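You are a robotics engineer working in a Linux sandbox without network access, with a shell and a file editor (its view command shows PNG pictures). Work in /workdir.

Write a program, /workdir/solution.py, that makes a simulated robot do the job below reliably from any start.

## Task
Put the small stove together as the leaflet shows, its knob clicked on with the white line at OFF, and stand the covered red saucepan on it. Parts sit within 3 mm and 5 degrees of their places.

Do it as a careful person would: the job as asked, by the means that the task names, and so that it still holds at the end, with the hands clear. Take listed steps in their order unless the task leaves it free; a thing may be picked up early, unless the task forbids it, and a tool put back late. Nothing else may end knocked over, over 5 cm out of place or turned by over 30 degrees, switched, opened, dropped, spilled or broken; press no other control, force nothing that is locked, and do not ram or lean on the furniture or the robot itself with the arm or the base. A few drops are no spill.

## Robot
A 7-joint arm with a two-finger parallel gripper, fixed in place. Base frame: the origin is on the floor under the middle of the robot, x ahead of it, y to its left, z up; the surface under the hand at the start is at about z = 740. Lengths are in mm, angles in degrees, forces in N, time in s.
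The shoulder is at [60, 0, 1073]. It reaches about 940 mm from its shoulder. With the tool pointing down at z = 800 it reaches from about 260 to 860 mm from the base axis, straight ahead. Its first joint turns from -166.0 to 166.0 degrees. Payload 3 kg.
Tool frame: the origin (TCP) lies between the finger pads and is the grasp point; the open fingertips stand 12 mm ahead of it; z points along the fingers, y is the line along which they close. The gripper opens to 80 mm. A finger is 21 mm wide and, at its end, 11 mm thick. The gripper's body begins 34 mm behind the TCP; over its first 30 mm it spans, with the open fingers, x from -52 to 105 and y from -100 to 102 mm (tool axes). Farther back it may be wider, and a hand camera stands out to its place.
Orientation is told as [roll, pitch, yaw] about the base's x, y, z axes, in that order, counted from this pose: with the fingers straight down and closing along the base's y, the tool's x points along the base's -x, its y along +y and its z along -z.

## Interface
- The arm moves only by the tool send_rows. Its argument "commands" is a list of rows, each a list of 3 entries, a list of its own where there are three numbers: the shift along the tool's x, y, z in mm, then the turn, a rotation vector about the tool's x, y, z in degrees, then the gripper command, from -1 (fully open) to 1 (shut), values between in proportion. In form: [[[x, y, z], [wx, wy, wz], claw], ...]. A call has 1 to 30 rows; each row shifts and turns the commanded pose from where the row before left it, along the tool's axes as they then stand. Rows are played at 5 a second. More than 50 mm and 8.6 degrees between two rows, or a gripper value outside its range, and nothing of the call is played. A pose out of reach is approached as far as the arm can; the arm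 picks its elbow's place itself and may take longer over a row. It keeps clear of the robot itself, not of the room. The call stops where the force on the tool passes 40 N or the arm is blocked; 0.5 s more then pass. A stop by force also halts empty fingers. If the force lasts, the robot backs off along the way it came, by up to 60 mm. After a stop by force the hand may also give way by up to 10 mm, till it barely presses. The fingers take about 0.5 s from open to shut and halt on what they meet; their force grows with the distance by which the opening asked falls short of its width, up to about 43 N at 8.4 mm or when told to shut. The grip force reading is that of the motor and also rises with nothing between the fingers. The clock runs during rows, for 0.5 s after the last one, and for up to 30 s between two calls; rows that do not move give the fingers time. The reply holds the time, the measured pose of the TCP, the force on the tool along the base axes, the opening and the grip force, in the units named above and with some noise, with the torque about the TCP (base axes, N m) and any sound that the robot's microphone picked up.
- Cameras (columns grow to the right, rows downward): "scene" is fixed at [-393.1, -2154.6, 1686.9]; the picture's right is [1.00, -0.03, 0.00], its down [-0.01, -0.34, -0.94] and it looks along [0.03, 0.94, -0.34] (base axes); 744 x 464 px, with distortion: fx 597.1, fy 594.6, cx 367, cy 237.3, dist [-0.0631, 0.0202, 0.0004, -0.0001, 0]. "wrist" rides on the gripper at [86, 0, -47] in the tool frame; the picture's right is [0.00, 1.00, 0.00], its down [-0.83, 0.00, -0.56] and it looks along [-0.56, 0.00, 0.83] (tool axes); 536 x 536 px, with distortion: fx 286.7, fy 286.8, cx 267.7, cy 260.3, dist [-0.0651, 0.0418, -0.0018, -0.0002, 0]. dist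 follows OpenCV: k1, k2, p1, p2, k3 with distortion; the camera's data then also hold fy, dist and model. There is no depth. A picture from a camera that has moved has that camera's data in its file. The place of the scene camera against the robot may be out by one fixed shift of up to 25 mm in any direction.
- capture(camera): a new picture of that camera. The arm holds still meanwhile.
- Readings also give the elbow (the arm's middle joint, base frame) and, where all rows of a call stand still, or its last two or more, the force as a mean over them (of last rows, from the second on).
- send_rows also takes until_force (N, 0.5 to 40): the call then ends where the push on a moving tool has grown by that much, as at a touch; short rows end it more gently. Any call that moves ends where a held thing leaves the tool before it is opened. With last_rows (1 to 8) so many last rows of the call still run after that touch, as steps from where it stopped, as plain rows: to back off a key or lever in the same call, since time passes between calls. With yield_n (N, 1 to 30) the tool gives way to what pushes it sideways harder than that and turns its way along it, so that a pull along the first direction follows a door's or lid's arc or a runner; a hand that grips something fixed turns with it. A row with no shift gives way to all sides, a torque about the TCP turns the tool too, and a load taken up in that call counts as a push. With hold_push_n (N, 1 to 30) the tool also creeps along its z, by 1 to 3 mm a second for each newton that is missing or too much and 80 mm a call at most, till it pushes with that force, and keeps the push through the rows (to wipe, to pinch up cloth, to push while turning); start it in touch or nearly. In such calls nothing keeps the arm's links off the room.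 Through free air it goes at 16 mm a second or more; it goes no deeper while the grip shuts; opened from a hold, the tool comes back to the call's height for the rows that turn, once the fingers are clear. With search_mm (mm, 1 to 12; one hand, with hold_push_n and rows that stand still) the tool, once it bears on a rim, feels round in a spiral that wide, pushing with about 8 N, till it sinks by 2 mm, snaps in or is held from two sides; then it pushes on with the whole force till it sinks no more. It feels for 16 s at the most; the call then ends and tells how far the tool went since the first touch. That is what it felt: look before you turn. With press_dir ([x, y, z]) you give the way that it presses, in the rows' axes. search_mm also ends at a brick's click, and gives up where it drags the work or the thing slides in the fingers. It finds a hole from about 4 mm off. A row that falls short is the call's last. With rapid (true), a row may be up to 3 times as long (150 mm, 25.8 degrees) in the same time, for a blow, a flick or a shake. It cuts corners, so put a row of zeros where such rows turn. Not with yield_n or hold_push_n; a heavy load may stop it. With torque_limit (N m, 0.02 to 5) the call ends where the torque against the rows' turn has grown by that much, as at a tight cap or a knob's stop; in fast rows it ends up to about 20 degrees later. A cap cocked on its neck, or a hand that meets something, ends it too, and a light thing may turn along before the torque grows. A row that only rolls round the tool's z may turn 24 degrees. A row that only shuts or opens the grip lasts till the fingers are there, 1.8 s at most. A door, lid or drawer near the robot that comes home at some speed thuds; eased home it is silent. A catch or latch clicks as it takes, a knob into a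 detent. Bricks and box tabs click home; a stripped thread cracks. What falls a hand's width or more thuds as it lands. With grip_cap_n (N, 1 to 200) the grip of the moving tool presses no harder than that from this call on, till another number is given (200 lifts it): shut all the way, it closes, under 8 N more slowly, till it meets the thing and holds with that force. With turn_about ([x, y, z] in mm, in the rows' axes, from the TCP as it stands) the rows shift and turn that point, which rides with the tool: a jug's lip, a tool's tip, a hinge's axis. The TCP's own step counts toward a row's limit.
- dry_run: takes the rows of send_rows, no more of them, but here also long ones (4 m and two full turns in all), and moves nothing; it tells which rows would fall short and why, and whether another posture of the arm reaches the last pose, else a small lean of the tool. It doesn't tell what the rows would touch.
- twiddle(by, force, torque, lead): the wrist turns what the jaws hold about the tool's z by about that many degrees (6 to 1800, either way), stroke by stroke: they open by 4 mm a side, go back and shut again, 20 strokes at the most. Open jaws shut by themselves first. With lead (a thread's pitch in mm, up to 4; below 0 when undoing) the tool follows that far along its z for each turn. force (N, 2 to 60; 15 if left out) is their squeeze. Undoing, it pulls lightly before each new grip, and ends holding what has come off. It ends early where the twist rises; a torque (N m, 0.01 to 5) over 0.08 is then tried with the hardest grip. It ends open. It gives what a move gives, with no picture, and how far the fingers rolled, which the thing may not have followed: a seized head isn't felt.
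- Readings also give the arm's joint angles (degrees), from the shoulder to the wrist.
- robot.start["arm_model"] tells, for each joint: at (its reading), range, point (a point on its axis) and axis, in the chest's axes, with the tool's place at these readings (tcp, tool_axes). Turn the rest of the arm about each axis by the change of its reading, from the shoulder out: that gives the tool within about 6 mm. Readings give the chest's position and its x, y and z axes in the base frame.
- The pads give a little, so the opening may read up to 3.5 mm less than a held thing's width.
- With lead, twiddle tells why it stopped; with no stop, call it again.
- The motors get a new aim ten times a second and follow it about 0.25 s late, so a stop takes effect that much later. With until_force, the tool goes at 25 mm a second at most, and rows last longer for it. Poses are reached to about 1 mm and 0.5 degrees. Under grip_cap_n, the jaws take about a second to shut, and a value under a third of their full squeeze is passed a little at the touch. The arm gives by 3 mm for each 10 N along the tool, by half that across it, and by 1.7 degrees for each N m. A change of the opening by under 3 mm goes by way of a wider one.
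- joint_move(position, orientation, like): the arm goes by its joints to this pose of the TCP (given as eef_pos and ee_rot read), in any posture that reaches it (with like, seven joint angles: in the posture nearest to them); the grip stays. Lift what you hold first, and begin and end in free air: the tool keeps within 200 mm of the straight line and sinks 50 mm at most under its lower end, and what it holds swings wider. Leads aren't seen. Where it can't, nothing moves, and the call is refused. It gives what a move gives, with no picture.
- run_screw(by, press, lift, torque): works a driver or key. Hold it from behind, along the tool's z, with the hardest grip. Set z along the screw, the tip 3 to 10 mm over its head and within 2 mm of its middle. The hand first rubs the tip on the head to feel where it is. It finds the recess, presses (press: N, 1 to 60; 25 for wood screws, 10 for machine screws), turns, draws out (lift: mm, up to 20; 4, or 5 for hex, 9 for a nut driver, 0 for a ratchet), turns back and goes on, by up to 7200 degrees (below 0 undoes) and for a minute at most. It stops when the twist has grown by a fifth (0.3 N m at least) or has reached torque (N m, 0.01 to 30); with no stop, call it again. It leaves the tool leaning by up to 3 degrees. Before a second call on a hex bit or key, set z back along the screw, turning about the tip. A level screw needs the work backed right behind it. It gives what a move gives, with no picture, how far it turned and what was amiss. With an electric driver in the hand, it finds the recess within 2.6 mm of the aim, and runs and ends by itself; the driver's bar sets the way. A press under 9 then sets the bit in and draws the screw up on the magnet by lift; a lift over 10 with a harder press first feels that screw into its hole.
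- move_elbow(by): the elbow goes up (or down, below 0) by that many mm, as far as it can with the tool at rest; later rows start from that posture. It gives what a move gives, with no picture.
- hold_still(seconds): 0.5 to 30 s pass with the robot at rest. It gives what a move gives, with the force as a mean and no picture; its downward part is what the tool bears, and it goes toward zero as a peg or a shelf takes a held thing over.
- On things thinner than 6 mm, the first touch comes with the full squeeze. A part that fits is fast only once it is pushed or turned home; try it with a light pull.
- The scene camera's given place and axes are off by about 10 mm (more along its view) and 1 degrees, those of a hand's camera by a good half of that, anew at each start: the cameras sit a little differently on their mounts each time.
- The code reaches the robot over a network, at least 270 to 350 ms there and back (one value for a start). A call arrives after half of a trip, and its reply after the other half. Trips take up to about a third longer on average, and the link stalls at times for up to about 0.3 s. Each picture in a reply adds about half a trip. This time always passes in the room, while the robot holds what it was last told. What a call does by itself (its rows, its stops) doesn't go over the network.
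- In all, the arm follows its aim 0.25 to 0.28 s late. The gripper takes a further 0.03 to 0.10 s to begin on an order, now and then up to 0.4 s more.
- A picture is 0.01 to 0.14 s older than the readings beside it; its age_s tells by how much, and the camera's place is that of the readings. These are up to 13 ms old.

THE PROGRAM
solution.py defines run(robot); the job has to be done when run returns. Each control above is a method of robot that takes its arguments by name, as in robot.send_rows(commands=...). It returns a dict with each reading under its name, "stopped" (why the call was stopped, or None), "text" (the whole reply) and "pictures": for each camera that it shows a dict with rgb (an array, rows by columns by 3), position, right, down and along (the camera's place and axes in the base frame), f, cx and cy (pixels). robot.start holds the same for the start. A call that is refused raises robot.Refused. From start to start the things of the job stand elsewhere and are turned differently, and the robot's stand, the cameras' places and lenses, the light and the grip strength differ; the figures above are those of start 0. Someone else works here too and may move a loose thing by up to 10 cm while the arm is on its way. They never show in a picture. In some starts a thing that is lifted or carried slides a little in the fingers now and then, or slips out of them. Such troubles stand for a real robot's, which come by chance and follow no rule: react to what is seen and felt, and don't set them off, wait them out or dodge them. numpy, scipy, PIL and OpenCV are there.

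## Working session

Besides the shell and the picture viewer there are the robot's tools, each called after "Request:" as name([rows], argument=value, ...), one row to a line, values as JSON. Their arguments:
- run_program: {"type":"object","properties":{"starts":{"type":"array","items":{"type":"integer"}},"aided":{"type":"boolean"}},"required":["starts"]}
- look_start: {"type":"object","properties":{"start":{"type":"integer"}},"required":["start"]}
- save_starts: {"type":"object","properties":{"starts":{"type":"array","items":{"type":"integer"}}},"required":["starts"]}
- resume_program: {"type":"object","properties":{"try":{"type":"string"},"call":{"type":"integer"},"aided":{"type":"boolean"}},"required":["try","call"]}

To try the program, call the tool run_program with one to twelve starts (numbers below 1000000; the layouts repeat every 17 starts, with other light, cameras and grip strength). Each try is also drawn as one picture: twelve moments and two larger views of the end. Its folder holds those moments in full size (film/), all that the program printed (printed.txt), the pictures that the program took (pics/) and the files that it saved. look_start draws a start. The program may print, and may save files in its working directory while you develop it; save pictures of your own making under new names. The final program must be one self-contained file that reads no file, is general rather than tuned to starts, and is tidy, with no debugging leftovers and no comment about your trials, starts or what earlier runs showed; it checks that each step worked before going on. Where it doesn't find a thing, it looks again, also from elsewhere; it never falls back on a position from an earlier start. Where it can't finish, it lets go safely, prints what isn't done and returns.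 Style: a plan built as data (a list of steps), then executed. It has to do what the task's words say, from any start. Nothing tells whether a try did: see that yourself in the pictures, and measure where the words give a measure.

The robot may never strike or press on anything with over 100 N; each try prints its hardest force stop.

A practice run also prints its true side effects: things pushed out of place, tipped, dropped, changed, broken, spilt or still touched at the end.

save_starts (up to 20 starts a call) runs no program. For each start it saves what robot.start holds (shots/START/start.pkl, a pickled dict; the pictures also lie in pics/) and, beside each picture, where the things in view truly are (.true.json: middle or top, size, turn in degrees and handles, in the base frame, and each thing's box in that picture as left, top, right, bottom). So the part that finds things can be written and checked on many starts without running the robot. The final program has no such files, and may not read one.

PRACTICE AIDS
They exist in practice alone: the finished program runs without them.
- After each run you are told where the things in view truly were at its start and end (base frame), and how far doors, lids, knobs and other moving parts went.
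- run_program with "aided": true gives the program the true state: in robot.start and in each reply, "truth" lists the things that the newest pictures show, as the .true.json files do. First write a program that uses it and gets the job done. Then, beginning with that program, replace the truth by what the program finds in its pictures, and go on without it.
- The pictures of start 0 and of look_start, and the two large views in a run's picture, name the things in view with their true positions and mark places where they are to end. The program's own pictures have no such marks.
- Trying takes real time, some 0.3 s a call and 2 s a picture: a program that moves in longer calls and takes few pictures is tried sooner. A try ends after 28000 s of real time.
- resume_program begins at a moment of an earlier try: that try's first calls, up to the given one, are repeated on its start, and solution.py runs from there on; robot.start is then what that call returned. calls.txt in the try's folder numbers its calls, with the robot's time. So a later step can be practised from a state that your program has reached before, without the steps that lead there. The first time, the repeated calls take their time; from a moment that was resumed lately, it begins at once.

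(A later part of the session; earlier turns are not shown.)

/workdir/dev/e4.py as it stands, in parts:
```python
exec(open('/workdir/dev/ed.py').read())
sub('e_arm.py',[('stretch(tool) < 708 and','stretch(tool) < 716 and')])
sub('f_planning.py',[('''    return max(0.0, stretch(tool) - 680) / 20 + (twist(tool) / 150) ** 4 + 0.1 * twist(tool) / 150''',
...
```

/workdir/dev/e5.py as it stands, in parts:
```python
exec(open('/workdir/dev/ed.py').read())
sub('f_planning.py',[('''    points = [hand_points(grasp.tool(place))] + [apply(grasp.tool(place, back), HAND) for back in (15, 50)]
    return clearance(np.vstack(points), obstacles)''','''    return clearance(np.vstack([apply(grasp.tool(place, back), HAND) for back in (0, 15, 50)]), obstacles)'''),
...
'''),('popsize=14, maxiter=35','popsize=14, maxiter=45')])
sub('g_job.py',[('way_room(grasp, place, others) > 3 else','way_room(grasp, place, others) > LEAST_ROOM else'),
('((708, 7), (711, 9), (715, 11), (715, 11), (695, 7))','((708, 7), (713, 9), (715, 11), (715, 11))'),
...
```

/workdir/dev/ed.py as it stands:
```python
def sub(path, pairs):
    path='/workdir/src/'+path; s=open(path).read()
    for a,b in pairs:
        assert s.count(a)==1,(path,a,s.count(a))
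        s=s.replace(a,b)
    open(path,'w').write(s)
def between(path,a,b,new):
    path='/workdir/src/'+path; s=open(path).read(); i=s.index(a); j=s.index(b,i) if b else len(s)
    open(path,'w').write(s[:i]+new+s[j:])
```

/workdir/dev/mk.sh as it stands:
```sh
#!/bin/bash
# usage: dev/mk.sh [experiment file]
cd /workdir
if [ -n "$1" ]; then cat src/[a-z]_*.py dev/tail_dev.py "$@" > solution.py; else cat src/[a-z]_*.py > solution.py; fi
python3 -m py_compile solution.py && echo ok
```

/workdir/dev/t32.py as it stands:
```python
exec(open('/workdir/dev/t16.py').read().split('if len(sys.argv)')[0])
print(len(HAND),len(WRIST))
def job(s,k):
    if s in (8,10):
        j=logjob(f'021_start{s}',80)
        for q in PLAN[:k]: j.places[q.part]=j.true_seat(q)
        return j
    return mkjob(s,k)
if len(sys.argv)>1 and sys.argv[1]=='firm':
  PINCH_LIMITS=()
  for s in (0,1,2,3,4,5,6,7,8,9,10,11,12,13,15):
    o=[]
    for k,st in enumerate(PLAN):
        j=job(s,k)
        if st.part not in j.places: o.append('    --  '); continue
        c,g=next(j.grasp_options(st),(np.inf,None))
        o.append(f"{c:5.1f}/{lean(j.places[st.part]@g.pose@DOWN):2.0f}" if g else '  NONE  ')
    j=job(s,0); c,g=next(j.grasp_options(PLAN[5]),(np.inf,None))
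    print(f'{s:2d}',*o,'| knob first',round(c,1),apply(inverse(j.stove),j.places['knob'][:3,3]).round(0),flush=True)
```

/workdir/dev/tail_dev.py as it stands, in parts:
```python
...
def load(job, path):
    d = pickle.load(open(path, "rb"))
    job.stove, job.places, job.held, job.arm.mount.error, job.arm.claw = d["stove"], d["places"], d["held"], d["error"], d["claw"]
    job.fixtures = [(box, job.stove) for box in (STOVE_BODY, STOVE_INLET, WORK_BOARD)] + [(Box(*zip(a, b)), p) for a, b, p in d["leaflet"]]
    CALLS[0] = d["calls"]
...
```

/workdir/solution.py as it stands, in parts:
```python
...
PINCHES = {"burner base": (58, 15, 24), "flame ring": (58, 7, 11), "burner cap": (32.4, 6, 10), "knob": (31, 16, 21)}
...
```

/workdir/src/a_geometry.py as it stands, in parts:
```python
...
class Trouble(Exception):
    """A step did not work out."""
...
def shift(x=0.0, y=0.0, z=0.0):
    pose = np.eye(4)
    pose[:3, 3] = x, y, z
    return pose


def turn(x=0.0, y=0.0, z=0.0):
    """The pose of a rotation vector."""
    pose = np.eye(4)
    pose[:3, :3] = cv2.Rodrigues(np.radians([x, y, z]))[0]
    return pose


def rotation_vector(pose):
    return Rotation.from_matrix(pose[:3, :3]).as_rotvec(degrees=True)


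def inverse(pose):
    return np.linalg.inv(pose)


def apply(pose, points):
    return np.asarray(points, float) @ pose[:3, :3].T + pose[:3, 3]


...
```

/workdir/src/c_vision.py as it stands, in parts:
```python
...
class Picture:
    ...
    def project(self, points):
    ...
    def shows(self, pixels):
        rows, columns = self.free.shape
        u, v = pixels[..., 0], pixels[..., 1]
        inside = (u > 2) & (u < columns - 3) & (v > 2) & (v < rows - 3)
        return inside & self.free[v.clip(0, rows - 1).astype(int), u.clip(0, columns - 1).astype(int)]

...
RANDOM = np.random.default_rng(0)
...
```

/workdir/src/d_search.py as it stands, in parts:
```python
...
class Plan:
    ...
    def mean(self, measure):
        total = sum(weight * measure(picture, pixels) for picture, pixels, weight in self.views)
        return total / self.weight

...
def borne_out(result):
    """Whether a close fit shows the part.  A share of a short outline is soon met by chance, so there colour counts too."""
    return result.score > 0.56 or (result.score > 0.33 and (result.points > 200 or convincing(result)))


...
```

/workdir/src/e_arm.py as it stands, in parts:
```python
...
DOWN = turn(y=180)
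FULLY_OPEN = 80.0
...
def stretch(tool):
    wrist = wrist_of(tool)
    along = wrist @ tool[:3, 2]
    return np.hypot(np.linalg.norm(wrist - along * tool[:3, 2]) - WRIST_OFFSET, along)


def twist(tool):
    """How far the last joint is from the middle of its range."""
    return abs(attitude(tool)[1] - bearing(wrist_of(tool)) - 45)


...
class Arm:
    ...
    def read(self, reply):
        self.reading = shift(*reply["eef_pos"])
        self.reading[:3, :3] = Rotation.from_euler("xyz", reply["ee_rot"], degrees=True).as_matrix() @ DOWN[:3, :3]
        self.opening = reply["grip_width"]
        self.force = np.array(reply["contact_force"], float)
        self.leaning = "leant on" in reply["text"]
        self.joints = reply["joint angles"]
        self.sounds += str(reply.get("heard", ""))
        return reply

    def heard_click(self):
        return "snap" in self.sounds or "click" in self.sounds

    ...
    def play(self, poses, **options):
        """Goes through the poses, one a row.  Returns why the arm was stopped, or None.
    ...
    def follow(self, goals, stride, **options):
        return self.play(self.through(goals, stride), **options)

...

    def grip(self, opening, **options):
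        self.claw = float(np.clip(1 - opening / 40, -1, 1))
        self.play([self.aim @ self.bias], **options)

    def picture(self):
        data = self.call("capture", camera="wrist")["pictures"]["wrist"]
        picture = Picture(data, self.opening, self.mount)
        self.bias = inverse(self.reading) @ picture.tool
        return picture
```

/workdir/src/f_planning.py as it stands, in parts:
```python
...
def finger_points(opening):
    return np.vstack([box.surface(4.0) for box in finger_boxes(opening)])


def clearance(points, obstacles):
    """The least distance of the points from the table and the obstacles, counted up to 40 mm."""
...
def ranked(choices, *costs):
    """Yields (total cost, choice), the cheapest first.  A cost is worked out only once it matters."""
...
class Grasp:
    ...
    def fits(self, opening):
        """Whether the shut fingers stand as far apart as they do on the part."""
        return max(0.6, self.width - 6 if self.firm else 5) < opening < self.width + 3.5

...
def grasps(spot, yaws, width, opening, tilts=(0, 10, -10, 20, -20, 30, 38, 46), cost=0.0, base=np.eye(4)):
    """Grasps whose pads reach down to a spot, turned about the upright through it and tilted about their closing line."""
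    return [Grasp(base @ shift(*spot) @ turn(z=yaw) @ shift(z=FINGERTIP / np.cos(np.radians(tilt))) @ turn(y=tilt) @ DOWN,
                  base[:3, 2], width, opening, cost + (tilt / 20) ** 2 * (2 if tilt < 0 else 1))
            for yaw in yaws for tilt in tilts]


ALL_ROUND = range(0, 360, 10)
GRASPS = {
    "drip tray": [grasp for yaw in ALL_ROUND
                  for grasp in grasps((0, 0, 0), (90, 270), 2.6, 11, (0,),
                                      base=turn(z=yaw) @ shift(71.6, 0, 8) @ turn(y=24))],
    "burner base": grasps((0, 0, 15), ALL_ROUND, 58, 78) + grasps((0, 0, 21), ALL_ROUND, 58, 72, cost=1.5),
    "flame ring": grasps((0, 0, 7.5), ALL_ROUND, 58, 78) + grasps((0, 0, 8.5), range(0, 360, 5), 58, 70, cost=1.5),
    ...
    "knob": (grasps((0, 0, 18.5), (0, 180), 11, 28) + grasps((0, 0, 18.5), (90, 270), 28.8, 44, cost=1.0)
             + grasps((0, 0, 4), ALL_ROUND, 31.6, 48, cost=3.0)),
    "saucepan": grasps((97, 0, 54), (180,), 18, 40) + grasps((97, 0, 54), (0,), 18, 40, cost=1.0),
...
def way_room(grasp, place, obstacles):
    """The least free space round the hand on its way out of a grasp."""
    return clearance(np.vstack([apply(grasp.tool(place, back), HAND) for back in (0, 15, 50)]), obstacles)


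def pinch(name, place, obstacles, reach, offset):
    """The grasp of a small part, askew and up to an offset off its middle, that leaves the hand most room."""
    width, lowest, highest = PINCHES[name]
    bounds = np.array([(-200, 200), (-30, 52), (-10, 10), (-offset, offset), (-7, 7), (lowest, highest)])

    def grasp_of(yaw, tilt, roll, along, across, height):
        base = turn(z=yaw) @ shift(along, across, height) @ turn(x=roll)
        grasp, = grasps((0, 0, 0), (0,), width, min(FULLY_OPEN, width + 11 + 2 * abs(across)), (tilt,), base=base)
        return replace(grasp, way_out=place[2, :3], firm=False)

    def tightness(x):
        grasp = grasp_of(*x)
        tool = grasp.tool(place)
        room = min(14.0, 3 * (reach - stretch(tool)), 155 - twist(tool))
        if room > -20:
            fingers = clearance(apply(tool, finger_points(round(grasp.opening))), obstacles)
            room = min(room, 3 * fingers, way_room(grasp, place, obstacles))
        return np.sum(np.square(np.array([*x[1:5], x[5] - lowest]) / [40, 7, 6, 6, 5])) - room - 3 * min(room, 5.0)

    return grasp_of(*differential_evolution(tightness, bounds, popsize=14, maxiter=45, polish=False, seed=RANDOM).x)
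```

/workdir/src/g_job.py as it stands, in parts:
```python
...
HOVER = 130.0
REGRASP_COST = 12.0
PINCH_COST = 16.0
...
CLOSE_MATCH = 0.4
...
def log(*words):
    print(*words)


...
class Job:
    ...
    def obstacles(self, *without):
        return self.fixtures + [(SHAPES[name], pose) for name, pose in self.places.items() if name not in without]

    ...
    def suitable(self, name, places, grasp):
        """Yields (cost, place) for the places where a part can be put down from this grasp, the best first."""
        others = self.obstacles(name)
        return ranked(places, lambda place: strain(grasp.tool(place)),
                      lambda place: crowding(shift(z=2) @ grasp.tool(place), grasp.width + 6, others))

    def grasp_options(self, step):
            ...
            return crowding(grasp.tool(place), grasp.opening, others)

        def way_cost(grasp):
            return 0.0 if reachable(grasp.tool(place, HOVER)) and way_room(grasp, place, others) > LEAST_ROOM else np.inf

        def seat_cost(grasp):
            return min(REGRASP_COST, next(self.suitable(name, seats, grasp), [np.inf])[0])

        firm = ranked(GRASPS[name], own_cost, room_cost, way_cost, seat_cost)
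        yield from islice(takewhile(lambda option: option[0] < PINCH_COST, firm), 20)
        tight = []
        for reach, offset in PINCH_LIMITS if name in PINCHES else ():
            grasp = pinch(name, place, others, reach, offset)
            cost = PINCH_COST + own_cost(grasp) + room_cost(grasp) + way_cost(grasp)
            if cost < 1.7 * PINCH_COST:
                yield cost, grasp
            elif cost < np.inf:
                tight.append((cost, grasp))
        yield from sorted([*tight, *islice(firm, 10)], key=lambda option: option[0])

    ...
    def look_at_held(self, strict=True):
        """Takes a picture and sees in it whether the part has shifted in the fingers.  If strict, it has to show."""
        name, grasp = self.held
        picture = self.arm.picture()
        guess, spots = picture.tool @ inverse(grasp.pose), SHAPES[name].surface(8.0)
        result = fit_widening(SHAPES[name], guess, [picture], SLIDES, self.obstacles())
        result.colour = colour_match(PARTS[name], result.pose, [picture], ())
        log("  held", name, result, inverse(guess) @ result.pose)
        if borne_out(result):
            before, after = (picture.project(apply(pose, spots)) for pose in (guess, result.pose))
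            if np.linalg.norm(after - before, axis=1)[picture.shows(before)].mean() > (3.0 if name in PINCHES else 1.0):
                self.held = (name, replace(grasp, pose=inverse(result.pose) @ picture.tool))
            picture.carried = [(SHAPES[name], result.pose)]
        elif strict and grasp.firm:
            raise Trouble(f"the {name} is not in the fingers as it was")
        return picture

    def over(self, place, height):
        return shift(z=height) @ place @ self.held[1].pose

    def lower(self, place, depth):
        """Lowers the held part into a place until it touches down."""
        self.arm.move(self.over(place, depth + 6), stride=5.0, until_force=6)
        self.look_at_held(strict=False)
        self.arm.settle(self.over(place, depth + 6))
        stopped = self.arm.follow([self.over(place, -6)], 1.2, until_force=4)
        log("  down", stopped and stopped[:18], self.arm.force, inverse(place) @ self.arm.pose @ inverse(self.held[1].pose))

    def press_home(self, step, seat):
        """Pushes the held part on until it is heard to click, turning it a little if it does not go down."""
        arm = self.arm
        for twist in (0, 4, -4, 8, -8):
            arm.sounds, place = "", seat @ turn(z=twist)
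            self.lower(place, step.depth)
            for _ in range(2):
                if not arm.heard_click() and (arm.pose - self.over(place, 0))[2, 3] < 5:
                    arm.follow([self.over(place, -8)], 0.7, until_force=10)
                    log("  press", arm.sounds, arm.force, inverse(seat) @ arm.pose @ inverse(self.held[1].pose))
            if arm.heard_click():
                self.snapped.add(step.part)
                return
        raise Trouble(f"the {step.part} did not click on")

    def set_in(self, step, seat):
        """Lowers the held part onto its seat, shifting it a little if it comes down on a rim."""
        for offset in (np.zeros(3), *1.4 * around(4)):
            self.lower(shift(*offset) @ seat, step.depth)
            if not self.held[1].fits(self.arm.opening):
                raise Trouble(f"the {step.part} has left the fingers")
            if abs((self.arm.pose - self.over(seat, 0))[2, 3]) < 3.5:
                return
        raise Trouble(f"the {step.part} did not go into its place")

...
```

```bash
cd /workdir && cat > dev/t33.py <<'EOF'
exec(open('/workdir/dev/t32.py').read().split('if len(sys.argv)>1 and')[0])
def pinch2(name, place, obstacles, reach, offset, rollmax, lowest, **de):
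    width, _, highest = PINCHES[name]
    bounds = np.array([(-200, 200), (-30, 52), (-rollmax, rollmax), (-offset, offset), (-7, 7), (lowest, highest)])
    def grasp_of(yaw, tilt, roll, along, across, height):
        base = turn(z=yaw) @ shift(along, across, height) @ turn(x=roll)
        grasp, = grasps((0, 0, 0), (0,), width, min(FULLY_OPEN, width + 11 + 2 * abs(across)), (tilt,), base=base)
        return replace(grasp, way_out=place[2, :3], firm=False)
    def tightness(x):
        grasp = grasp_of(*x)
        tool = grasp.tool(place)
        room = min(14.0, 3 * (reach - stretch(tool)), 155 - twist(tool))
        if room > -20:
            fingers = clearance(apply(tool, finger_points(round(grasp.opening))), obstacles)
            room = min(room, 3 * fingers, way_room(grasp, place, obstacles))
        return np.sum(np.square(np.array([*x[1:5], x[5] - lowest]) / [40, 10, 6, 6, 5])) - room - 3 * min(room, 5.0)
    r=differential_evolution(tightness, bounds, polish=False, seed=RANDOM, **de)
    return grasp_of(*r.x), r
s=int(sys.argv[1]); j=job(s,0); place=j.places['knob']; others=j.obstacles('knob')
for lim in ((708,7),(714,10)):
  for de in (dict(popsize=14,maxiter=45),dict(popsize=14,maxiter=45),dict(popsize=12,maxiter=90,strategy='rand1bin',recombination=.9,mutation=(.4,.8))):
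    t=time.time(); g,r=pinch2('knob',place,others,*lim,32,15,**de); tool=g.tool(place)
    print(s,lim,de.get('strategy','best'),round(r.fun,1),r.x.round(0),'rot',rotation_vector(inverse(j.stove)@tool@DOWN).round(0),'room',round(way_room(g,place,others),1),'fing',round(clearance(apply(tool,finger_points(round(g.opening))),others),1),'st',round(stretch(tool)),round(stretch(g.tool(place,HOVER))),'tw',round(twist(tool)),round(time.time()-t),flush=True)
EOF
(python3 dev/t33.py 5 > /tmp/o5 2>&1; python3 dev/t33.py 3 > /tmp/o3 2>&1) & (python3 dev/t33.py 10 > /tmp/o10 2>&1; python3 dev/t33.py 8 > /tmp/o8 2>&1); wait; cat /tmp/o5 /tmp/o10 /tmp/o8 /tmp/o3
```

```text
1822 162
5 (708, 7) best -1.8 [56.  7. 26. -7. -6. 20.] rot [  19.  -30. -142.] room 3.0 fing 1.8 st 706 695 tw 143 18
5 (708, 7) best -2.5 [66.  1. 27. -6. -1. 21.] rot [  15.  -32. -133.] room 3.1 fing 4.6 st 707 696 tw 152 14
5 (708, 7) rand1bin -3.7 [64.  4. 21. -7. -6. 21.] rot [  14.  -23. -136.] room 3.0 fing 5.7 st 707 697 tw 151 31
5 (714, 10) best -8.6 [59.  4. 27. -9. -6. 21.] rot [  16.  -31. -140.] room 5.4 fing 1.8 st 712 701 tw 145 15
5 (714, 10) best -7.9 [62.  2. 27. -7. -7. 21.] rot [  14.  -32. -137.] room 4.8 fing 2.0 st 712 702 tw 147 13
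5 (714, 10) rand1bin -8.4 [62.  2. 27. -9. -7. 21.] rot [  15.  -31. -137.] room 5.2 fing 2.4 st 712 702 tw 148 24
1822 162
10 (708, 7) best -28.5 [-66.  19.   1.   2.  -1.  16.] rot [ 1. 18. -1.] room 14.0 fing 14.1 st 703 701 tw 52 14
10 (708, 7) best -28.6 [-65.  19.   1.   2.  -1.  16.] rot [ 1. 19.  0.] room 14.1 fing 14.0 st 703 702 tw 51 12
10 (708, 7) rand1bin -28.3 [-64.  19.   1.   3.  -1.  17.] rot [ 1. 18.  1.] room 14.1 fing 14.6 st 702 700 tw 51 19
10 (714, 10) best -28.6 [-67.  20.  -1.   1.   1.  16.] rot [-1. 20. -2.] room 14.5 fing 13.4 st 707 706 tw 54 16
10 (714, 10) best -21.7 [116.  -9.   2.  -5.  -1.  18.] rot [ -13.   -3. -178.] room 7.9 fing 16.1 st 669 666 tw 128 13
10 (714, 10) rand1bin -28.6 [-65.  21.   1.   1.   0.  16.] rot [ 1. 20.  0.] room 14.5 fing 13.8 st 708 706 tw 51 17
1822 162
8 (708, 7) best -28.0 [77. 13. -0.  1. -1. 20.] rot [ 0. 13.  1.] room 14.1 fing 18.0 st 703 701 tw 56 9
8 (708, 7) best -27.9 [77. 13.  1.  1.  0. 20.] rot [ 1. 13.  1.] room 14.1 fing 17.6 st 703 701 tw 56 8
8 (708, 7) rand1bin -27.8 [77. 12.  0.  1.  2. 20.] rot [ 1. 12.  1.] room 13.9 fing 17.9 st 703 701 tw 56 11
8 (714, 10) best -28.4 [75. 14. -1.  0.  1. 18.] rot [ 0. 14. -0.] room 14.2 fing 16.4 st 709 707 tw 58 12
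8 (714, 10) best -28.5 [76. 15.  1.  1. -2. 18.] rot [ 2. 15.  0.] room 14.0 fing 14.9 st 709 707 tw 57 12
8 (714, 10) rand1bin -28.4 [75. 14. -1. -0.  1. 18.] rot [ 0. 14. -1.] room 14.1 fing 16.5 st 708 706 tw 58 11
1822 162
3 (708, 7) best -28.4 [185.  -7.  -7.   0.   0.  16.] rot [ -0. -12.  90.] room 14.3 fing 11.4 st 697 689 tw 32 8
3 (708, 7) best -28.5 [-171.   -0.   -7.   -0.    0.   15.] rot [-6. -7. 94.] room 14.4 fing 10.9 st 700 692 tw 34 8
3 (708, 7) rand1bin -28.3 [185.  -4.  -6.   2.   2.  16.] rot [-2. -9. 90.] room 14.4 fing 11.8 st 699 691 tw 31 11
3 (714, 10) best -28.5 [-176.   -5.   -7.   -0.    2.   16.] rot [ -2. -10.  89.] room 14.2 fing 10.8 st 698 690 tw 30 14
3 (714, 10) best -28.5 [-164.    7.   -7.    0.    1.   16.] rot [-11.  -3. 101.] room 14.2 fing 11.0 st 702 695 tw 39 8
3 (714, 10) rand1bin -28.4 [182.  -3.  -7.  -0.   1.  16.] rot [-4. -9. 87.] room 14.0 fing 10.9 st 697 689 tw 27 10
```

```bash
cd /workdir && cat > /tmp/e2.py <<'EOF'
exec(open('/workdir/dev/ed.py').read())
sub('f_planning.py',[
('(-30, 52), (-10, 10), (-offset, offset)','(-30, 52), (-32, 32), (-offset, offset)'),
('/ [40, 7, 6, 6, 5]','/ [40, 10, 6, 6, 5]'),
])
sub('e_arm.py',[
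('''        self.force = np.array(reply["contact_force"], float)
''','''        self.force = np.array(reply["contact_force"], float)
'''),
('''    def grip(self, opening, **options):
''','''    def feel_for_hole(self):
        """Feels round with the held thing, which bears on a rim, until it sinks."""
        self.play([self.pose] * 2, hold_push_n=8, search_mm=5, press_dir=(-self.reading[2, :3]).tolist())
        self.aim = self.reading

    def grip(self, opening, **options):
'''),
])
between('g_job.py','    def press_home','    def set_in','''    def height_over(self, place):
        return (self.arm.pose - self.over(place, 0))[2, 3]

    def press_home(self, step, seat):
        """Pushes the held part on until it is heard to click.

        If it comes down on the top of its spindle, the hand feels for that.  If it sticks half way, the hand turns it a little.
        """
        arm = self.arm
        for twist in (0, 4, -4, 8, -8):
            arm.sounds, place = "", seat @ turn(z=twist)
            self.lower(place, step.depth)
            if self.height_over(place) > 0.75 * step.depth:
                arm.feel_for_hole()
                log("  felt", arm.sounds, arm.force, inverse(seat) @ arm.pose @ inverse(self.held[1].pose))
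                if self.height_over(place) < 0.75 * step.depth:
                    name, grasp = self.held
                    self.held = (name, replace(grasp, pose=inverse(shift(z=self.height_over(place)) @ place) @ arm.pose))
            for force in (10, 13, 16, 20):
                if not arm.heard_click() and self.height_over(place) < 5.5:
                    arm.follow([self.over(place, -8)], 0.7, until_force=force)
                    log("  press", arm.sounds, arm.force, inverse(seat) @ arm.pose @ inverse(self.held[1].pose))
            if arm.heard_click():
                self.snapped.add(step.part)
                return
            if not self.held[1].fits(arm.opening):
                break
        raise Trouble(f"the {step.part} did not click on")

''')
sub('g_job.py',[
('''            if abs((self.arm.pose - self.over(seat, 0))[2, 3]) < 3.5:''','''            if abs(self.height_over(seat)) < 3.5:'''),
('''        if borne_out(result):
            before, after = (picture.project(apply(pose, spots)) for pose in (guess, result.pose))
            if np.linalg.norm(after - before, axis=1)[picture.shows(before)].mean() > (3.0 if name in PINCHES else 1.0):
                self.held = (name, replace(grasp, pose=inverse(result.pose) @ picture.tool))
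''','''        before, after = (picture.project(apply(pose, spots)) for pose in (guess, result.pose))
        slid = np.linalg.norm(after - before, axis=1)[picture.shows(before)].mean() > (3.0 if name in PINCHES else 1.0)
        if borne_out(result) or (result.score > CLOSE_MATCH and not slid):
            if slid:
                self.held = (name, replace(grasp, pose=inverse(result.pose) @ picture.tool))
'''),
])
EOF
python3 /tmp/e2.py && dev/mk.sh dev/full.py; grep -n "support" runs/023_start1/log.txt | tail -20
```

```text
ok
140:#359   remeasure pan support [s0.75 c0.00 n2058] (-0.0 0.1 0.2|-0.0 0.0 -0.0)
170:#412   remeasure pan support [s0.76 c0.00 n1980] (2.5 0.4 0.1|-0.0 0.0 -0.0)
175:#412 STEP pan support 2
176:#414 grasp pan support 0.0 (632.4 -12.6 883.5|-0.1 -0.1 45.2) 4.4 True
177:#416   measure pan support 1 [s0.79 c1.00 n719] (0.2 0.1 -0.4|0.1 0.0 -0.0) 0.0
178:#418   measure pan support 2 [s0.78 c1.00 n1469] (0.2 0.1 -0.0|0.0 0.0 -0.0) 0.0
180:#422   measure pan support 3 [s0.76 c0.97 n2162] (-0.1 -0.1 0.2|-0.0 -0.0 0.0) 0.0
188:#438 STEP pan support 3
189:#448 found pan support [s0.74 c0.97 n1897] (1.9 1.2 74.3|-0.2 -0.1 44.9)
190:#450 grasp pan support 0.0 (631.7 -13.6 883.2|-0.2 -0.1 44.9) 4.4 True
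191:#452   measure pan support 1 [s0.77 c1.00 n688] (0.2 0.5 -0.8|0.2 0.1 0.1) 0.0
192:#454   measure pan support 2 [s0.75 c1.00 n1519] (-0.0 -0.2 0.6|0.0 -0.0 0.0) 0.0
194:#458   measure pan support 3 [s0.74 c0.97 n2211] (-0.0 -0.1 0.2|-0.0 -0.0 0.0) 0.0
196:#462   held pan support [s0.71 c0.99 n768] (0.0 0.8 0.1|0.2 -0.1 0.0)
197:#466   held pan support [s0.68 c1.00 n769] (-0.0 0.0 0.0|0.1 -0.0 0.1)
198:#469   held pan support [s0.73 c0.96 n768] (-0.0 0.1 -0.0|0.1 -0.0 0.0)
200:#471   held pan support [s0.73 c0.83 n770] (-0.0 0.1 -0.0|0.1 0.0 0.0)
202:#479   measure pan support 2 [s0.80 c1.00 n1513] (0.3 0.0 0.1|-0.1 0.0 0.0) 0.0
214:#501   remeasure pan support [s0.02 c0.00 n160] (0.0 0.1 0.0|-0.0 0.0 0.2)
238:#555   remeasure pan support [s0.68 c0.00 n994] (-0.3 -0.4 0.0|-0.1 -0.2 0.0)
```

```bash
cd /workdir && sed -n 136,192p runs/023_start1/log.txt | cut -c1-150; cat dev/l.sh
```

```text
#340   measure knob 1 [s0.76 c1.00 n130] (0.3 -0.3 0.1|-1.0 -0.9 -0.0) 0.0
#342   measure knob 2 [s0.73 c0.93 n308] (0.1 -0.1 -0.5|0.0 0.0 -1.1) 0.0
#345   at grasp stopped in row 10: (1.5 0.9 -3.7|0.1 -0.2 0.4)
#345 TROUBLE the hand met something on its way to the knob
#359   remeasure pan support [s0.75 c0.00 n2058] (-0.0 0.1 0.2|-0.0 0.0 -0.0)
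#359   remeasure burner cap [s0.91 c0.00 n153] (0.0 0.1 0.1|-0.0 0.1 0.0)
#359   remeasure flame ring [s0.67 c0.00 n393] (0.0 0.1 0.1|0.0 0.0 0.0)
#359   remeasure burner base [s0.71 c0.00 n224] (-0.1 0.1 0.1|0.0 0.1 0.0)
#359   remeasure drip tray [s0.78 c0.00 n939] (-0.1 -0.0 0.1|-0.0 0.0 0.0)
#359 STEP knob 4
#361 grasp knob 14.57 (523.8 213.7 762.2|-0.0 0.0 -50.4) 31.6 True
#363   measure knob 1 [s0.80 c0.97 n133] (0.3 -0.2 0.1|-0.7 -0.8 -0.1) 0.0
#365   measure knob 2 [s0.76 c0.95 n311] (0.1 0.0 -0.1|0.0 0.0 -1.1) 0.0
#368   at grasp None (0.6 -0.2 0.5|0.1 0.0 0.1)
#369   measure knob 3 [s0.70 c0.91 n547] (0.1 -0.0 -0.1|0.0 0.0 -0.8) 0.0
#370   gripped 31.1 [0.0 0.0 0.4] (0.1 -0.0 -0.4|-0.0 -0.0 -0.3)
#373   held knob [s0.69 c0.58 n128] (0.1 0.4 -0.2|1.0 0.4 -0.8)
#377   held knob [s0.70 c0.25 n128] (-0.2 0.6 -0.1|1.6 1.2 1.3)
#380   held knob [s0.67 c0.26 n128] (-0.2 0.3 -0.1|0.5 1.1 1.5)
#380   remeasure spindle [s0.87 c0.00 n193] (-0.1 0.4 0.5|-0.0 0.0 -0.0)
#382   held knob [s0.68 c0.40 n126] (-0.3 0.1 -0.0|0.4 1.4 1.9)
#383   down stopped in row 14: [-0.1 -0.1 1.2] (0.5 -0.1 4.7|0.2 -0.2 0.0)
#384   press  [-0.7 -1.0 3.4] (0.6 -0.3 3.5|0.3 -0.5 -0.2)
#385   press  [-0.4 -0.3 1.0] (0.3 -0.3 1.7|0.2 -0.3 -0.3)
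#387   held knob [s0.66 c0.45 n127] (-0.3 0.2 -0.1|1.2 1.5 2.1)
#388   down stopped in row 12: [-0.8 0.3 0.8] (0.0 -0.6 7.2|-0.0 0.3 0.1)
#390   held knob [s0.68 c0.43 n126] (-0.3 0.1 -0.1|0.6 1.5 1.8)
#391     settle (0.6 0.0 -1.1|0.1 -0.2 -0.1)
#392     settle (0.5 0.1 0.4|0.2 -0.3 -0.1)
#393   down stopped in row 17: [0.0 -0.4 -0.2] (-0.1 0.1 1.0|-0.2 0.2 0.1)
#394   press snap [0.3 0.1 1.0] (-0.2 0.1 -0.5|-0.1 -0.1 -3.9)
#401   measure knob 2 [s0.80 c0.91 n312] (0.3 0.1 0.5|0.1 0.1 6.0) 0.0
#401   seated (0.1 0.2 -0.0|0.0 0.0 2.2)
#412   remeasure knob [s0.75 c0.00 n324] (-0.3 -0.2 -0.4|-0.1 0.1 0.5)
#412   remeasure pan support [s0.76 c0.00 n1980] (2.5 0.4 0.1|-0.0 0.0 -0.0)
#412   remeasure burner cap [s0.89 c0.00 n151] (-0.2 0.2 0.1|-0.1 0.1 0.0)
#412   remeasure flame ring [s0.65 c0.00 n390] (-0.3 0.1 0.1|-0.1 0.1 0.0)
#412   remeasure burner base [s0.68 c0.00 n223] (-0.4 0.2 0.1|0.0 0.2 0.0)
#412   remeasure drip tray [s0.79 c0.00 n943] (-0.1 0.4 0.1|-0.1 -0.1 0.0)
#412 STEP pan support 2
#414 grasp pan support 0.0 (632.4 -12.6 883.5|-0.1 -0.1 45.2) 4.4 True
#416   measure pan support 1 [s0.79 c1.00 n719] (0.2 0.1 -0.4|0.1 0.0 -0.0) 0.0
#418   measure pan support 2 [s0.78 c1.00 n1469] (0.2 0.1 -0.0|0.0 0.0 -0.0) 0.0
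#421   at grasp None (-0.8 -0.2 -0.1|-0.1 0.1 -0.0)
#422   measure pan support 3 [s0.76 c0.97 n2162] (-0.1 -0.1 0.2|-0.0 -0.0 0.0) 0.0
#423   gripped 4.5 [0.4 -0.2 0.6] (0.1 0.1 -0.2|0.0 -0.0 -0.0)
#425 TROUBLE the arm was stopped: stopped in row 1: the held thing left the tool; the commanded pose is now the measured one
#438   remeasure knob [s0.75 c0.00 n333] (0.1 -0.2 -0.3|-0.1 0.1 0.5)
#438   remeasure burner cap [s0.90 c0.00 n156] (0.1 0.0 -0.2|-0.0 0.1 0.0)
#438   remeasure flame ring [s0.62 c0.00 n423] (0.2 0.0 -0.1|0.1 -0.2 0.0)
#438   remeasure burner base [s0.64 c0.00 n248] (0.2 -0.0 -0.2|0.0 0.0 0.0)
#438   remeasure drip tray [s0.71 c0.00 n1023] (0.2 0.1 -0.2|0.0 0.0 0.0)
#438 STEP pan support 3
#448 found pan support [s0.74 c0.97 n1897] (1.9 1.2 74.3|-0.2 -0.1 44.9)
#450 grasp pan support 0.0 (631.7 -13.6 883.2|-0.2 -0.1 44.9) 4.4 True
#452   measure pan support 1 [s0.77 c1.00 n688] (0.2 0.5 -0.8|0.2 0.1 0.1) 0.0
#454   measure pan support 2 [s0.75 c1.00 n1519] (-0.0 -0.2 0.6|0.0 -0.0 0.0) 0.0
#!/bin/bash
# usage: l.sh run from to [pattern to drop]
grep -v -E "settle|moved${4:+|$4}" /workdir/runs/$1*/log.txt | awk -F'[# ]' -v a=$2 -v b=$3 '$2>=a && $2<=b' | sed 's/ c0.00//g; s/-0\.0\b/0/g; s/\b0\.0\b/0/g; s/  */ /g' | cut -c1-${W:-120}
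```

```bash
cd /workdir && cat > /tmp/e3.py <<'EOF'
exec(open('/workdir/dev/ed.py').read())
sub('f_planning.py',[
('''             + grasps((0, 0, 4), ALL_ROUND, 31.6, 48, cost=3.0)),''',
 '''             + [replace(grasp, firm=False) for grasp in grasps((0, 0, 4), ALL_ROUND, 31.6, 48)]),'''),
])
sub('g_job.py',[
('''            return min(REGRASP_COST, next(self.suitable(name, seats, grasp), [np.inf])[0])''',
 '''            return min(REGRASP_COST, next(self.suitable(name, seats if grasp.firm else [], grasp), [np.inf])[0])'''),
('''        firm = ranked(GRASPS[name], own_cost, room_cost, way_cost, seat_cost)
        yield from islice(takewhile(lambda option: option[0] < PINCH_COST, firm), 20)''',
'''        plain = ranked(GRASPS[name], own_cost, room_cost, way_cost, seat_cost)
        yield from islice(takewhile(lambda option: option[0] < PINCH_COST, plain), 20)'''),
('*islice(firm, 10)]','*islice(plain, 10)]'),
])
EOF
python3 /tmp/e3.py && dev/mk.sh dev/full.py
```

```text
ok
```

Request:
run_program(starts=[5,3,4,6], aided=true)

```text
start 5: the program ran to its end; ended at 1809 s after 578 calls; force stops 0; side effects: none; picture: runs/026_start5/film.png
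truly, at the start (base frame, mm): small steel stove middle [418.0, 506.0, 794.0], turned -48.0 degrees; drip tray middle [196.0, 627.0, 753.0], turned 132.0 degrees; burner base middle [684.0, 277.0, 761.0], turned 132.0 degrees; brass flame ring middle [765.0, 319.0, 756.0], turned 6.0 degrees; small pan support middle [256.0, 814.0, 778.0], turned 142.0 degrees; red saucepan middle [533.0, 251.0, 787.0], turned -48.0 degrees; red saucepan lid middle [623.0, 405.0, 764.0], turned 132.0 degrees; white work board middle [408.0, 510.0, 743.0], turned -48.0 degrees
truly, at the end (base frame, mm): small steel stove middle [418.0, 506.0, 794.0], turned -48.0 degrees; drip tray middle [430.0, 531.0, 828.0], turned 84.0 degrees; burner base middle [429.0, 531.0, 840.0], turned 159.0 degrees; brass flame ring middle [429.0, 531.0, 859.0], turned 77.0 degrees; burner cap middle [429.0, 530.0, 871.0], turned -94.0 degrees; small pan support middle [431.0, 531.0, 853.0], turned 132.0 degrees; red saucepan middle [533.0, 251.0, 787.0], turned -48.0 degrees; red saucepan lid middle [623.0, 405.0, 764.0], turned 132.0 degrees; stove knob middle [457.0, 719.0, 760.0], turned 143.0 degrees; white work board middle [408.0, 510.0, 743.0], turned -48.0 degrees
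#282 TROUBLE the fingers did not close on the knob
#311 TROUBLE the hand met something on its way to the knob
#340 TROUBLE the hand met something on its way to the knob
#369 TROUBLE the hand met something on its way to the knob
#393 TROUBLE the hand met something on its way to the knob
#416 TROUBLE the hand met something on its way to the knob
#442 TROUBLE the hand met something on its way to the knob
#468 TROUBLE the hand met something on its way to the knob
#492 TROUBLE the hand met something on its way to the knob
#515 TROUBLE the hand met something on its way to the knob
#538 TROUBLE the hand met something on its way to the knob
#564 TROUBLE the hand met something on its way to the knob
Stopped: the knob could not be put in its place.
Not in place: knob, saucepan, lid.
cpu 1554
tray 1.3/0 | base 1.3/0 | ring 1.3/0 | cap 0.5/0 | support 1.9/0/0d | knob 338.5/-77/-169d | saucepan 244.4/-139/-160d | lid 230.3/-203

start 3: the program ran to its end; ended at 882 s after 455 calls; force stops 0; side effects: none; picture: runs/026_start3/film.png
truly, at the start (base frame, mm): small steel stove middle [482.0, 429.0, 794.0], turned -46.0 degrees; drip tray middle [254.0, 540.0, 753.0], turned 134.0 degrees; burner base middle [799.0, 156.0, 760.0], turned -143.0 degrees; brass flame ring middle [712.0, 481.0, 753.0], turned 126.0 degrees; small pan support middle [335.0, 757.0, 778.0], turned 138.0 degrees; red saucepan middle [608.0, 179.0, 787.0], turned -46.0 degrees; red saucepan lid middle [737.0, 326.0, 764.0], turned -144.0 degrees; stove knob middle [467.0, 700.0, 760.0], turned -141.0 degrees; white work board middle [471.0, 433.0, 743.0], turned -46.0 degrees
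truly, at the end (base frame, mm): small steel stove middle [482.0, 429.0, 794.0], turned -46.0 degrees; drip tray middle [492.0, 454.0, 828.0], turned 73.0 degrees; burner base middle [493.0, 455.0, 840.0], turned -103.0 degrees; brass flame ring middle [492.0, 454.0, 859.0], turned -10.0 degrees; burner cap middle [493.0, 454.0, 871.0], turned -71.0 degrees; small pan support middle [492.0, 455.0, 853.0], turned 135.0 degrees; red saucepan middle [619.0, 240.0, 787.0], turned 75.0 degrees; red saucepan lid middle [737.0, 326.0, 764.0], turned -144.0 degrees; stove knob middle [462.0, 309.0, 837.0], turned -45.0 degrees; white work board middle [471.0, 433.0, 743.0], turned -46.0 degrees
#135 TROUBLE the burner base is not where it was
#338 TROUBLE the saucepan is not in the fingers as it was
#343 TROUBLE the saucepan is not in the fingers as it was
#372 TROUBLE the saucepan is not in the fingers as it was
#376 TROUBLE the saucepan is not in the fingers as it was
#405 TROUBLE the saucepan is not in the fingers as it was
#409 TROUBLE the saucepan is not in the fingers as it was
#438 TROUBLE the saucepan is not in the fingers as it was
#442 TROUBLE the saucepan is not in the fingers as it was
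Stopped: the saucepan could not be put in its place.
Not in place: saucepan, lid.
cpu 188
tray 1.0/0 | base 1.8/0 | ring 1.0/0 | cap 0.9/0 | support 1.9/0/1d | knob 0.9/0/1d | saucepan 291.3/-139/-39d | lid 275.5/-203

start 4: the program ran to its end; ended at 648 s after 350 calls; force stops 0; side effects: none; picture: runs/026_start4/film.png
truly, at the start (base frame, mm): small steel stove middle [341.0, 416.0, 794.0], turned -44.0 degrees; drip tray middle [111.0, 520.0, 753.0], turned 136.0 degrees; burner base middle [723.0, 282.0, 761.0], turned -17.0 degrees; brass flame ring middle [730.0, 143.0, 750.0], turned 96.0 degrees; small pan support middle [130.0, 771.0, 778.0], turned 57.0 degrees; red saucepan middle [473.0, 169.0, 787.0], turned -44.0 degrees; red saucepan lid middle [552.0, 329.0, 764.0], turned 136.0 degrees; stove knob middle [330.0, 690.0, 758.0], turned -148.0 degrees; white work board middle [330.0, 419.0, 743.0], turned -44.0 degrees; leaflet middle [558.0, 695.0, 873.0], turned -45.0 degrees
truly, at the end (base frame, mm): small steel stove middle [341.0, 416.0, 794.0], turned -44.0 degrees; drip tray middle [351.0, 441.0, 828.0], turned 77.0 degrees; burner base middle [351.0, 441.0, 840.0], turned 15.0 degrees; brass flame ring middle [351.0, 441.0, 859.0], turned 142.0 degrees; small pan support middle [352.0, 442.0, 853.0], turned 46.0 degrees; red saucepan middle [326.0, 492.0, 926.0], turned 116.0 degrees; red saucepan lid middle [351.0, 440.0, 967.0], turned -103.0 degrees; stove knob middle [324.0, 295.0, 837.0], turned -45.0 degrees; white work board middle [330.0, 419.0, 743.0], turned -44.0 degrees
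The stove is put together and the covered saucepan stands on it.
cpu 125
tray 0.5/0 | base 0.5/0 | ring 0.5/0 | cap 0.6/0 | support 1.9/0/0d | knob 0.4/0/-1d | saucepan 0.9/0/0d | lid 0.6/0

start 6: the program ran to its end; ended at 735 s after 389 calls; force stops 0; side effects: none; picture: runs/026_start6/film.png
truly, at the start (base frame, mm): small steel stove middle [537.0, 108.0, 794.0], turned -90.0 degrees; drip tray middle [427.0, 344.0, 753.0], turned -76.0 degrees; burner base middle [589.0, -317.0, 759.0], turned 169.0 degrees; brass flame ring middle [709.0, -267.0, 756.0], turned 33.0 degrees; small pan support middle [644.0, 464.0, 778.0], turned 176.0 degrees; red saucepan middle [452.0, -159.0, 787.0], turned -90.0 degrees; red saucepan lid middle [597.0, -103.0, 764.0], turned -91.0 degrees; stove knob middle [728.0, 218.0, 758.0], turned -135.0 degrees
truly, at the end (base frame, mm): small steel stove middle [536.0, 108.0, 794.0], turned -90.0 degrees; drip tray middle [561.0, 119.0, 828.0], turned -137.0 degrees; burner base middle [561.0, 119.0, 840.0], turned -147.0 degrees; brass flame ring middle [562.0, 118.0, 859.0], turned 63.0 degrees; small pan support middle [561.0, 119.0, 853.0], turned -180.0 degrees; red saucepan middle [581.0, 173.0, 926.0], turned 70.0 degrees; red saucepan lid middle [562.0, 118.0, 967.0], turned 31.0 degrees; stove knob middle [438.0, 36.0, 837.0], turned -89.0 degrees; white work board middle [532.0, 118.0, 743.0], turned -90.0 degrees
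#249 TROUBLE the arm was stopped: stopped in row 21: the held thing left the tool; the commanded pose is now the measured one
The stove is put together and the covered saucepan stands on it.
cpu 165
tray 1.1/0 | base 1.1/0 | ring 1.5/0 | cap 2.5/0 | support 1.1/0/0d | knob 0.5/0/1d | saucepan 0.8/0/0d | lid 1.5/0
```

```bash
cd /workdir; W=130 dev/l.sh 026_start5 55 100 "measure" | head -40; echo; W=130 dev/l.sh 026_start5 265 372 "remeasure" | head -60
```

```text
#56 recal [-0.3 0 -0.4 0 0 0 0.3 0.2 -0.1] [-0.2 0.4 -0.1 -0.1 0.6 -0.2 -0.1 0.3 -0.6 0.1 0 0 0.2 -0.1 0.1 -0.1 -0.2 0.1 -0.1 0.2 
#62 sharpen [s0.77 n214] (0 -0.1 0|0 0 0)
#62 stove (430.1 529.5 746.0|0 0 41.9)
#62 STEP drip tray 1
#64 grasp drip tray 2.83 (124.1 599.8 764.6|-15.9 -22.7 108.2) 2.6 True
#71 at grasp None (0.8 0.4 -0.4|-0.1 -0.1 0)
#73 gripped 3.3 [-1.4 -1.2 0.9] (0.1 0.1 -0.1|-0.1 0 0)
#76 held drip tray [s0.64 c1.00 n241] (-0.8 0.2 1.0|0.2 -0.8 0)
#80 held drip tray [s0.63 c1.00 n240] (0.1 0.1 0.2|0.2 -0.1 0)
#83 held drip tray [s0.62 c1.00 n240] (0 -0.1 0.4|0.1 -0.1 0)
#85 held drip tray [s0.64 c1.00 n240] (0.1 0.1 0.1|0.1 0 0)
#86 down stopped in row 26: [-0.5 0.4 0.4] (-0.2 1.0 -0.5|0 0.2 0.1)
#93 seated (1.3 0.3 -0.6|0 0 -89.9)
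#93 STEP burner base 1
#95 grasp burner base 0 (683.6 275.9 772.1|0 0.8 70.0) 58 True

#265 grasp knob 41.77 (437.7 730.5 778.3|18.3 -16.6 -96.5) 31 False
#267 measure knob 2 [s0.59 c0.72 n240] (0 0.1 0.2|0.4 -0.1 -0.7) 8.2
#268 grasp knob 34.92 (434.0 718.9 782.0|-41.4 -13.5 114.9) 31 False
#270 measure knob 3 [s0.69 c0.63 n364] (-0.7 -0.2 -0.3|-0.3 1.2 -0.2) 0
#271 grasp knob 28.75 (431.8 721.1 778.0|-35.7 -15.2 113.2) 31 False
#273 measure knob 4 [s0.69 c0.72 n484] (0 0.2 0.6|-0.4 0.7 -0.6) 0
#275 measure knob 5 [s0.71 c0.78 n653] (-0.1 0 -0.1|0 0 -0.2) 0
#279 at grasp None (-1.4 -0.4 0.8|-0.1 0.2 0.3)
#281 measure knob 6 [s0.70 c0.82 n710] (0 0 -0.1|0 0 -0.2) 0
#282 gripped 0 [-0.1 0 1.7] (-0.3 -0.2 -0.7|-0.2 -0.4 -0.4)
#282 TROUBLE the fingers did not close on the knob
#295 STEP knob 2
#297 grasp knob 37.07 (438.7 729.3 777.5|21.1 -17.1 -96.1) 31 False
#300 measure knob 1 [s0.57 c0.50 n118] (0 0.1 -0.2|-0.4 0 0.9) 7.8
#301 grasp knob 47.26 (470.0 721.1 779.4|-0.5 29.7 -118.4) 31 False
#303 measure knob 2 [s0.68 c0.70 n242] (0 -0.3 0.2|-1.4 -1.1 -0.8) 0
#304 grasp knob 49.21 (470.6 721.6 779.2|3.6 19.7 -122.9) 31 False
#306 measure knob 3 [s0.66 c0.76 n364] (0 -0.4 0.4|-1.4 -0.8 -0.8) 0
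#308 measure knob 4 [s0.61 c0.82 n533] (-0.1 0 -0.2|0 0 0.3) 0
#311 at grasp stopped in row 8: (1.4 -3.0 -9.4|0.2 -0.1 -0.2)
#311 TROUBLE the hand met something on its way to the knob
#324 STEP knob 3
#326 grasp knob 56.44 (468.2 723.1 778.2|9.4 9.6 -128.6) 31 False
#329 measure knob 1 [s0.64 c0.94 n122] (0.3 -0.5 0|-1.6 -0.9 -0.6) 0
#331 measure knob 2 [s0.63 c0.96 n291] (-0.1 0.1 -0.3|0 0 -1.4) 0
#332 grasp knob 61.3 (467.0 723.9 777.6|10.3 8.5 -125.5) 31 False
#334 measure knob 3 [s0.61 c0.96 n415] (0.4 -0.6 -0.3|-1.5 -1.3 -1.3) 0
#336 measure knob 4 [s0.60 c0.96 n585] (0.1 0.1 -0.2|0 0 -1.9) 0
#340 at grasp stopped in row 10: (2.6 -0.5 -9.8|0 -0.1 0.1)
#340 TROUBLE the hand met something on its way to the knob
#348 unwound [39.3, -18.9, 6.7, 131.5, 2.3, 67.5, -1.9]
#356 STEP knob 4
#358 grasp knob 66.45 (465.2 725.3 777.5|9.6 10.0 -124.3) 31 False
#361 measure knob 1 [s0.64 c0.93 n123] (0.2 -0.6 0|-1.6 -0.4 -0.4) 0
#362 grasp knob 68.61 (465.0 725.0 777.5|9.2 9.7 -123.7) 31 False
#364 measure knob 2 [s0.63 c0.93 n246] (0.4 -0.5 0|-1.4 -0.9 -0.1) 0
#366 measure knob 3 [s0.59 c0.94 n415] (-0.1 0.1 -0.3|0 0 0.3) 0
#369 at grasp stopped in row 8: (2.0 0.4 -9.3|-0.2 -0.2 0)
#369 TROUBLE the hand met something on its way to the knob
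```

```bash
cd /workdir && W=130 dev/l.sh 026_start3 320 380 "remeasure"; grep -E "^#(33[0-9]|34[0-4]) " runs/026_start3/arm.txt | cut -c1-140
```

```text
#324 STEP saucepan 1
#326 grasp saucepan 1.32 (636.3 151.2 812.7|0.4 0 -45.7) 18 True
#328 measure saucepan 1 [s0.86 c0.48 n289] (0.8 -0.7 -0.5|-0.4 -0.2 0) 0
#330 measure saucepan 2 [s0.79 c0.34 n566] (0 -0.1 0|0 0 0) 0
#333 at grasp None (0.9 0.1 0|0 0 -0.1)
#334 measure saucepan 3 [s0.69 c0.53 n786] (0.1 0 -0.5|0 0 -0.1) 0
#335 gripped 18.4 [-0.5 0.5 -0.5] (-0.1 0 -0.2|0 0 0)
#338 held saucepan [s0.21 c0.83 n220] (-7.7 -2.4 -2.0|-1.2 10.4 -0.3)
#338 TROUBLE the saucepan is not in the fingers as it was
#338 STEP saucepan 2
#343 held saucepan [s0.25 c0.95 n154] (7.7 0.8 0.2|0.8 -7.5 0.8)
#343 TROUBLE the saucepan is not in the fingers as it was
#343 STEP saucepan 3
#347 held saucepan [s0.29 c1.00 n161] (5.1 -0.6 0.8|-2.1 -5.0 -0.3)
#350 down stopped in row 22: [0.2 -0.2 -1.8] (-0.3 0.5 1.9|0.1 -0.1 0)
#357 measure saucepan 2 [s0.67 c1.00 n573] (1.1 0.1 -1.3|-0.1 0.1 0.2) 0
#357 STEP saucepan 4
#359 grasp saucepan 1.01 (628.8 278.8 812.6|0 0 74.6) 18 True
#361 measure saucepan 1 [s0.77 c0.99 n287] (0.1 -0.3 0.2|0 0 0) 0
#363 measure saucepan 2 [s0.66 c1.00 n564] (-0.1 0.1 0|0 0 0) 0
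#366 at grasp None (1.2 -0.2 0.1|-0.3 0.3 0)
#368 measure saucepan 3 [s0.60 c1.00 n779] (0.2 0 -0.4|0 0 -0.1) 0
#369 gripped 18.7 [0.6 0.5 0.8] (0 0 0|0 0 0)
#372 held saucepan [s0.30 c0.95 n153] (8.6 4.6 0.9|0.9 -7.2 -1.2)
#372 TROUBLE the saucepan is not in the fingers as it was
#372 STEP saucepan 5
#376 held saucepan [s0.21 c0.87 n154] (4.1 0 1.5|-0.9 -6.3 -0.1)
#376 TROUBLE the saucepan is not in the fingers as it was
#376 STEP saucepan 6
#380 held saucepan [s0.27 c1.00 n159] (4.6 -2.0 1.4|-2.7 -5.0 -0.2)
#331 1r [635.6, 150.6, 868.0] [-0.1, 0.0, -45.5] F[0.8, -1.1, 0.8] w39.9 q[0.5, 25.2, 14.4, 117.4, -9.9, 38.6, 66.9] 
#332 7r [636.0, 150.1, 837.9] [-0.1, 0.0, -45.5] F[0.0, -0.2, 0.6] w39.9 q[1.3, 28.7, 13.2, 117.1, -11.1, 35.4, 67.6] 
#333 11r [635.6, 151.3, 812.4] [-0.1, 0.0, -45.5] F[-0.6, -0.2, -0.2] w39.9 q[2.2, 31.8, 12.2, 116.7, -12.1, 32.8, 68.4] 
#335 1r [635.7, 151.2, 812.6] [-0.1, 0.0, -45.5] F[-0.5, 0.5, -0.5] w18.4 q[2.2, 31.8, 12.2, 116.7, -12.1, 32.8, 68.4] 
#336 5r [635.3, 150.4, 836.9] [-0.2, -0.2, -45.5] F[-0.8, 0.1, -3.2] w18.4 q[1.8, 28.7, 12.8, 117.3, -11.1, 35.2, 67.8] 
#337 8r [636.0, 151.1, 942.8] [-0.2, 0.0, -45.6] F[-0.4, 0.7, -2.4] w18.4 q[0.3, 17.5, 15.1, 116.0, -6.2, 47.4, 64.5] 
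#341 30r [437.6, 582.2, 1024.2] [-0.1, -0.1, 111.9] F[1.0, -0.2, -2.4] w18.4 q[23.9, 35.3, 43.4, 85.3, -25.1, 69.3, -41.0] 
#342 1r [434.1, 587.6, 1024.3] [-0.4, 0.0, 114.3] F[-0.4, -0.3, -2.9] w18.4 q[24.5, 35.8, 43.5, 84.6, -25.8, 69.5, -42.7] 
```

```bash
cd /workdir && cat dev/v.py; ls runs/026_start3/pics | sed -n '1,400p' | grep png | tr '\n' ' ' | cut -c1-100; python3 - <<'EOF'
import json,glob,numpy as np
for f in sorted(glob.glob('/workdir/runs/026_start3/pics/*_wrist.json'))[-62:-30]:
    d=json.load(open(f)); print(f[-14:-11],np.round(d['position']),end=' | ')
EOF
```

```text
"""usage: v.py run width cols call... : overlays of the fits made at these calls"""
exec(open('/workdir/dev/lib.py').read())
F=runfits(sys.argv[1]); w=float(sys.argv[2]); cols=int(sys.argv[3]); ims=[]
for c in sys.argv[4:]:
    raw=c.endswith('r'); c=int(c.rstrip('r'))
    f=[f for f in F if f['call']==c][-1]; pose=f['pose'] if f['pose'] is not None else f['guess']; sh=SHAPES[f['name']]
    im=overlay(f['load']()[-1],[] if raw else [(sh,pose)],apply(pose,[0,0,sh.top/2]),w,min(400,1600//cols))
    cv2.putText(im,f"{c} {f['name']} {'' if f['pose'] is not None else 'NONE'}",(3,14),0,.5,(255,255,0),1); ims.append(im)
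save(ims,cols)
000_scene.png 000_wrist.png 006_wrist.png 009_wrist.png 013_wrist.png 019_wrist.png 022_wrist.png 02
257 [228. 554. 947.] | 259 [232. 550. 867.] | 263 [231. 550. 813.] | 267 [231. 551. 942.] | 272 [ 492.  418. 1006.] | 275 [492. 388. 970.] | 277 [492. 369. 942.] | 283 [493. 369. 984.] | 285 [ 492.  369. 1060.] | 290 [343. 625. 986.] | 292 [344. 626. 912.] | 296 [344. 626. 856.] | 300 [343. 626. 987.] | 305 [ 492.  372. 1015.] | 308 [492. 342. 980.] | 310 [492. 323. 951.] | 316 [492. 323. 986.] | 318 [ 491.  323. 1061.] | 323 [ 396.  443. 1067.] | 325 [412. 447. 989.] | 329 [395. 444. 939.] | 333 [ 395.  444. 1070.] | 339 [ 463.  310. 1023.] | 342 [440. 331. 988.] | 344 [426. 344. 959.] | 350 [426. 344. 997.] | 352 [ 426.  345. 1071.] | 357 [ 603.  323. 1044.] | 360 [ 418.  276. 1045.] | 363 [ 349.  472. 1044.] | 367 [576. 212. 989.] | 369 [576. 212. 915.] | 
```

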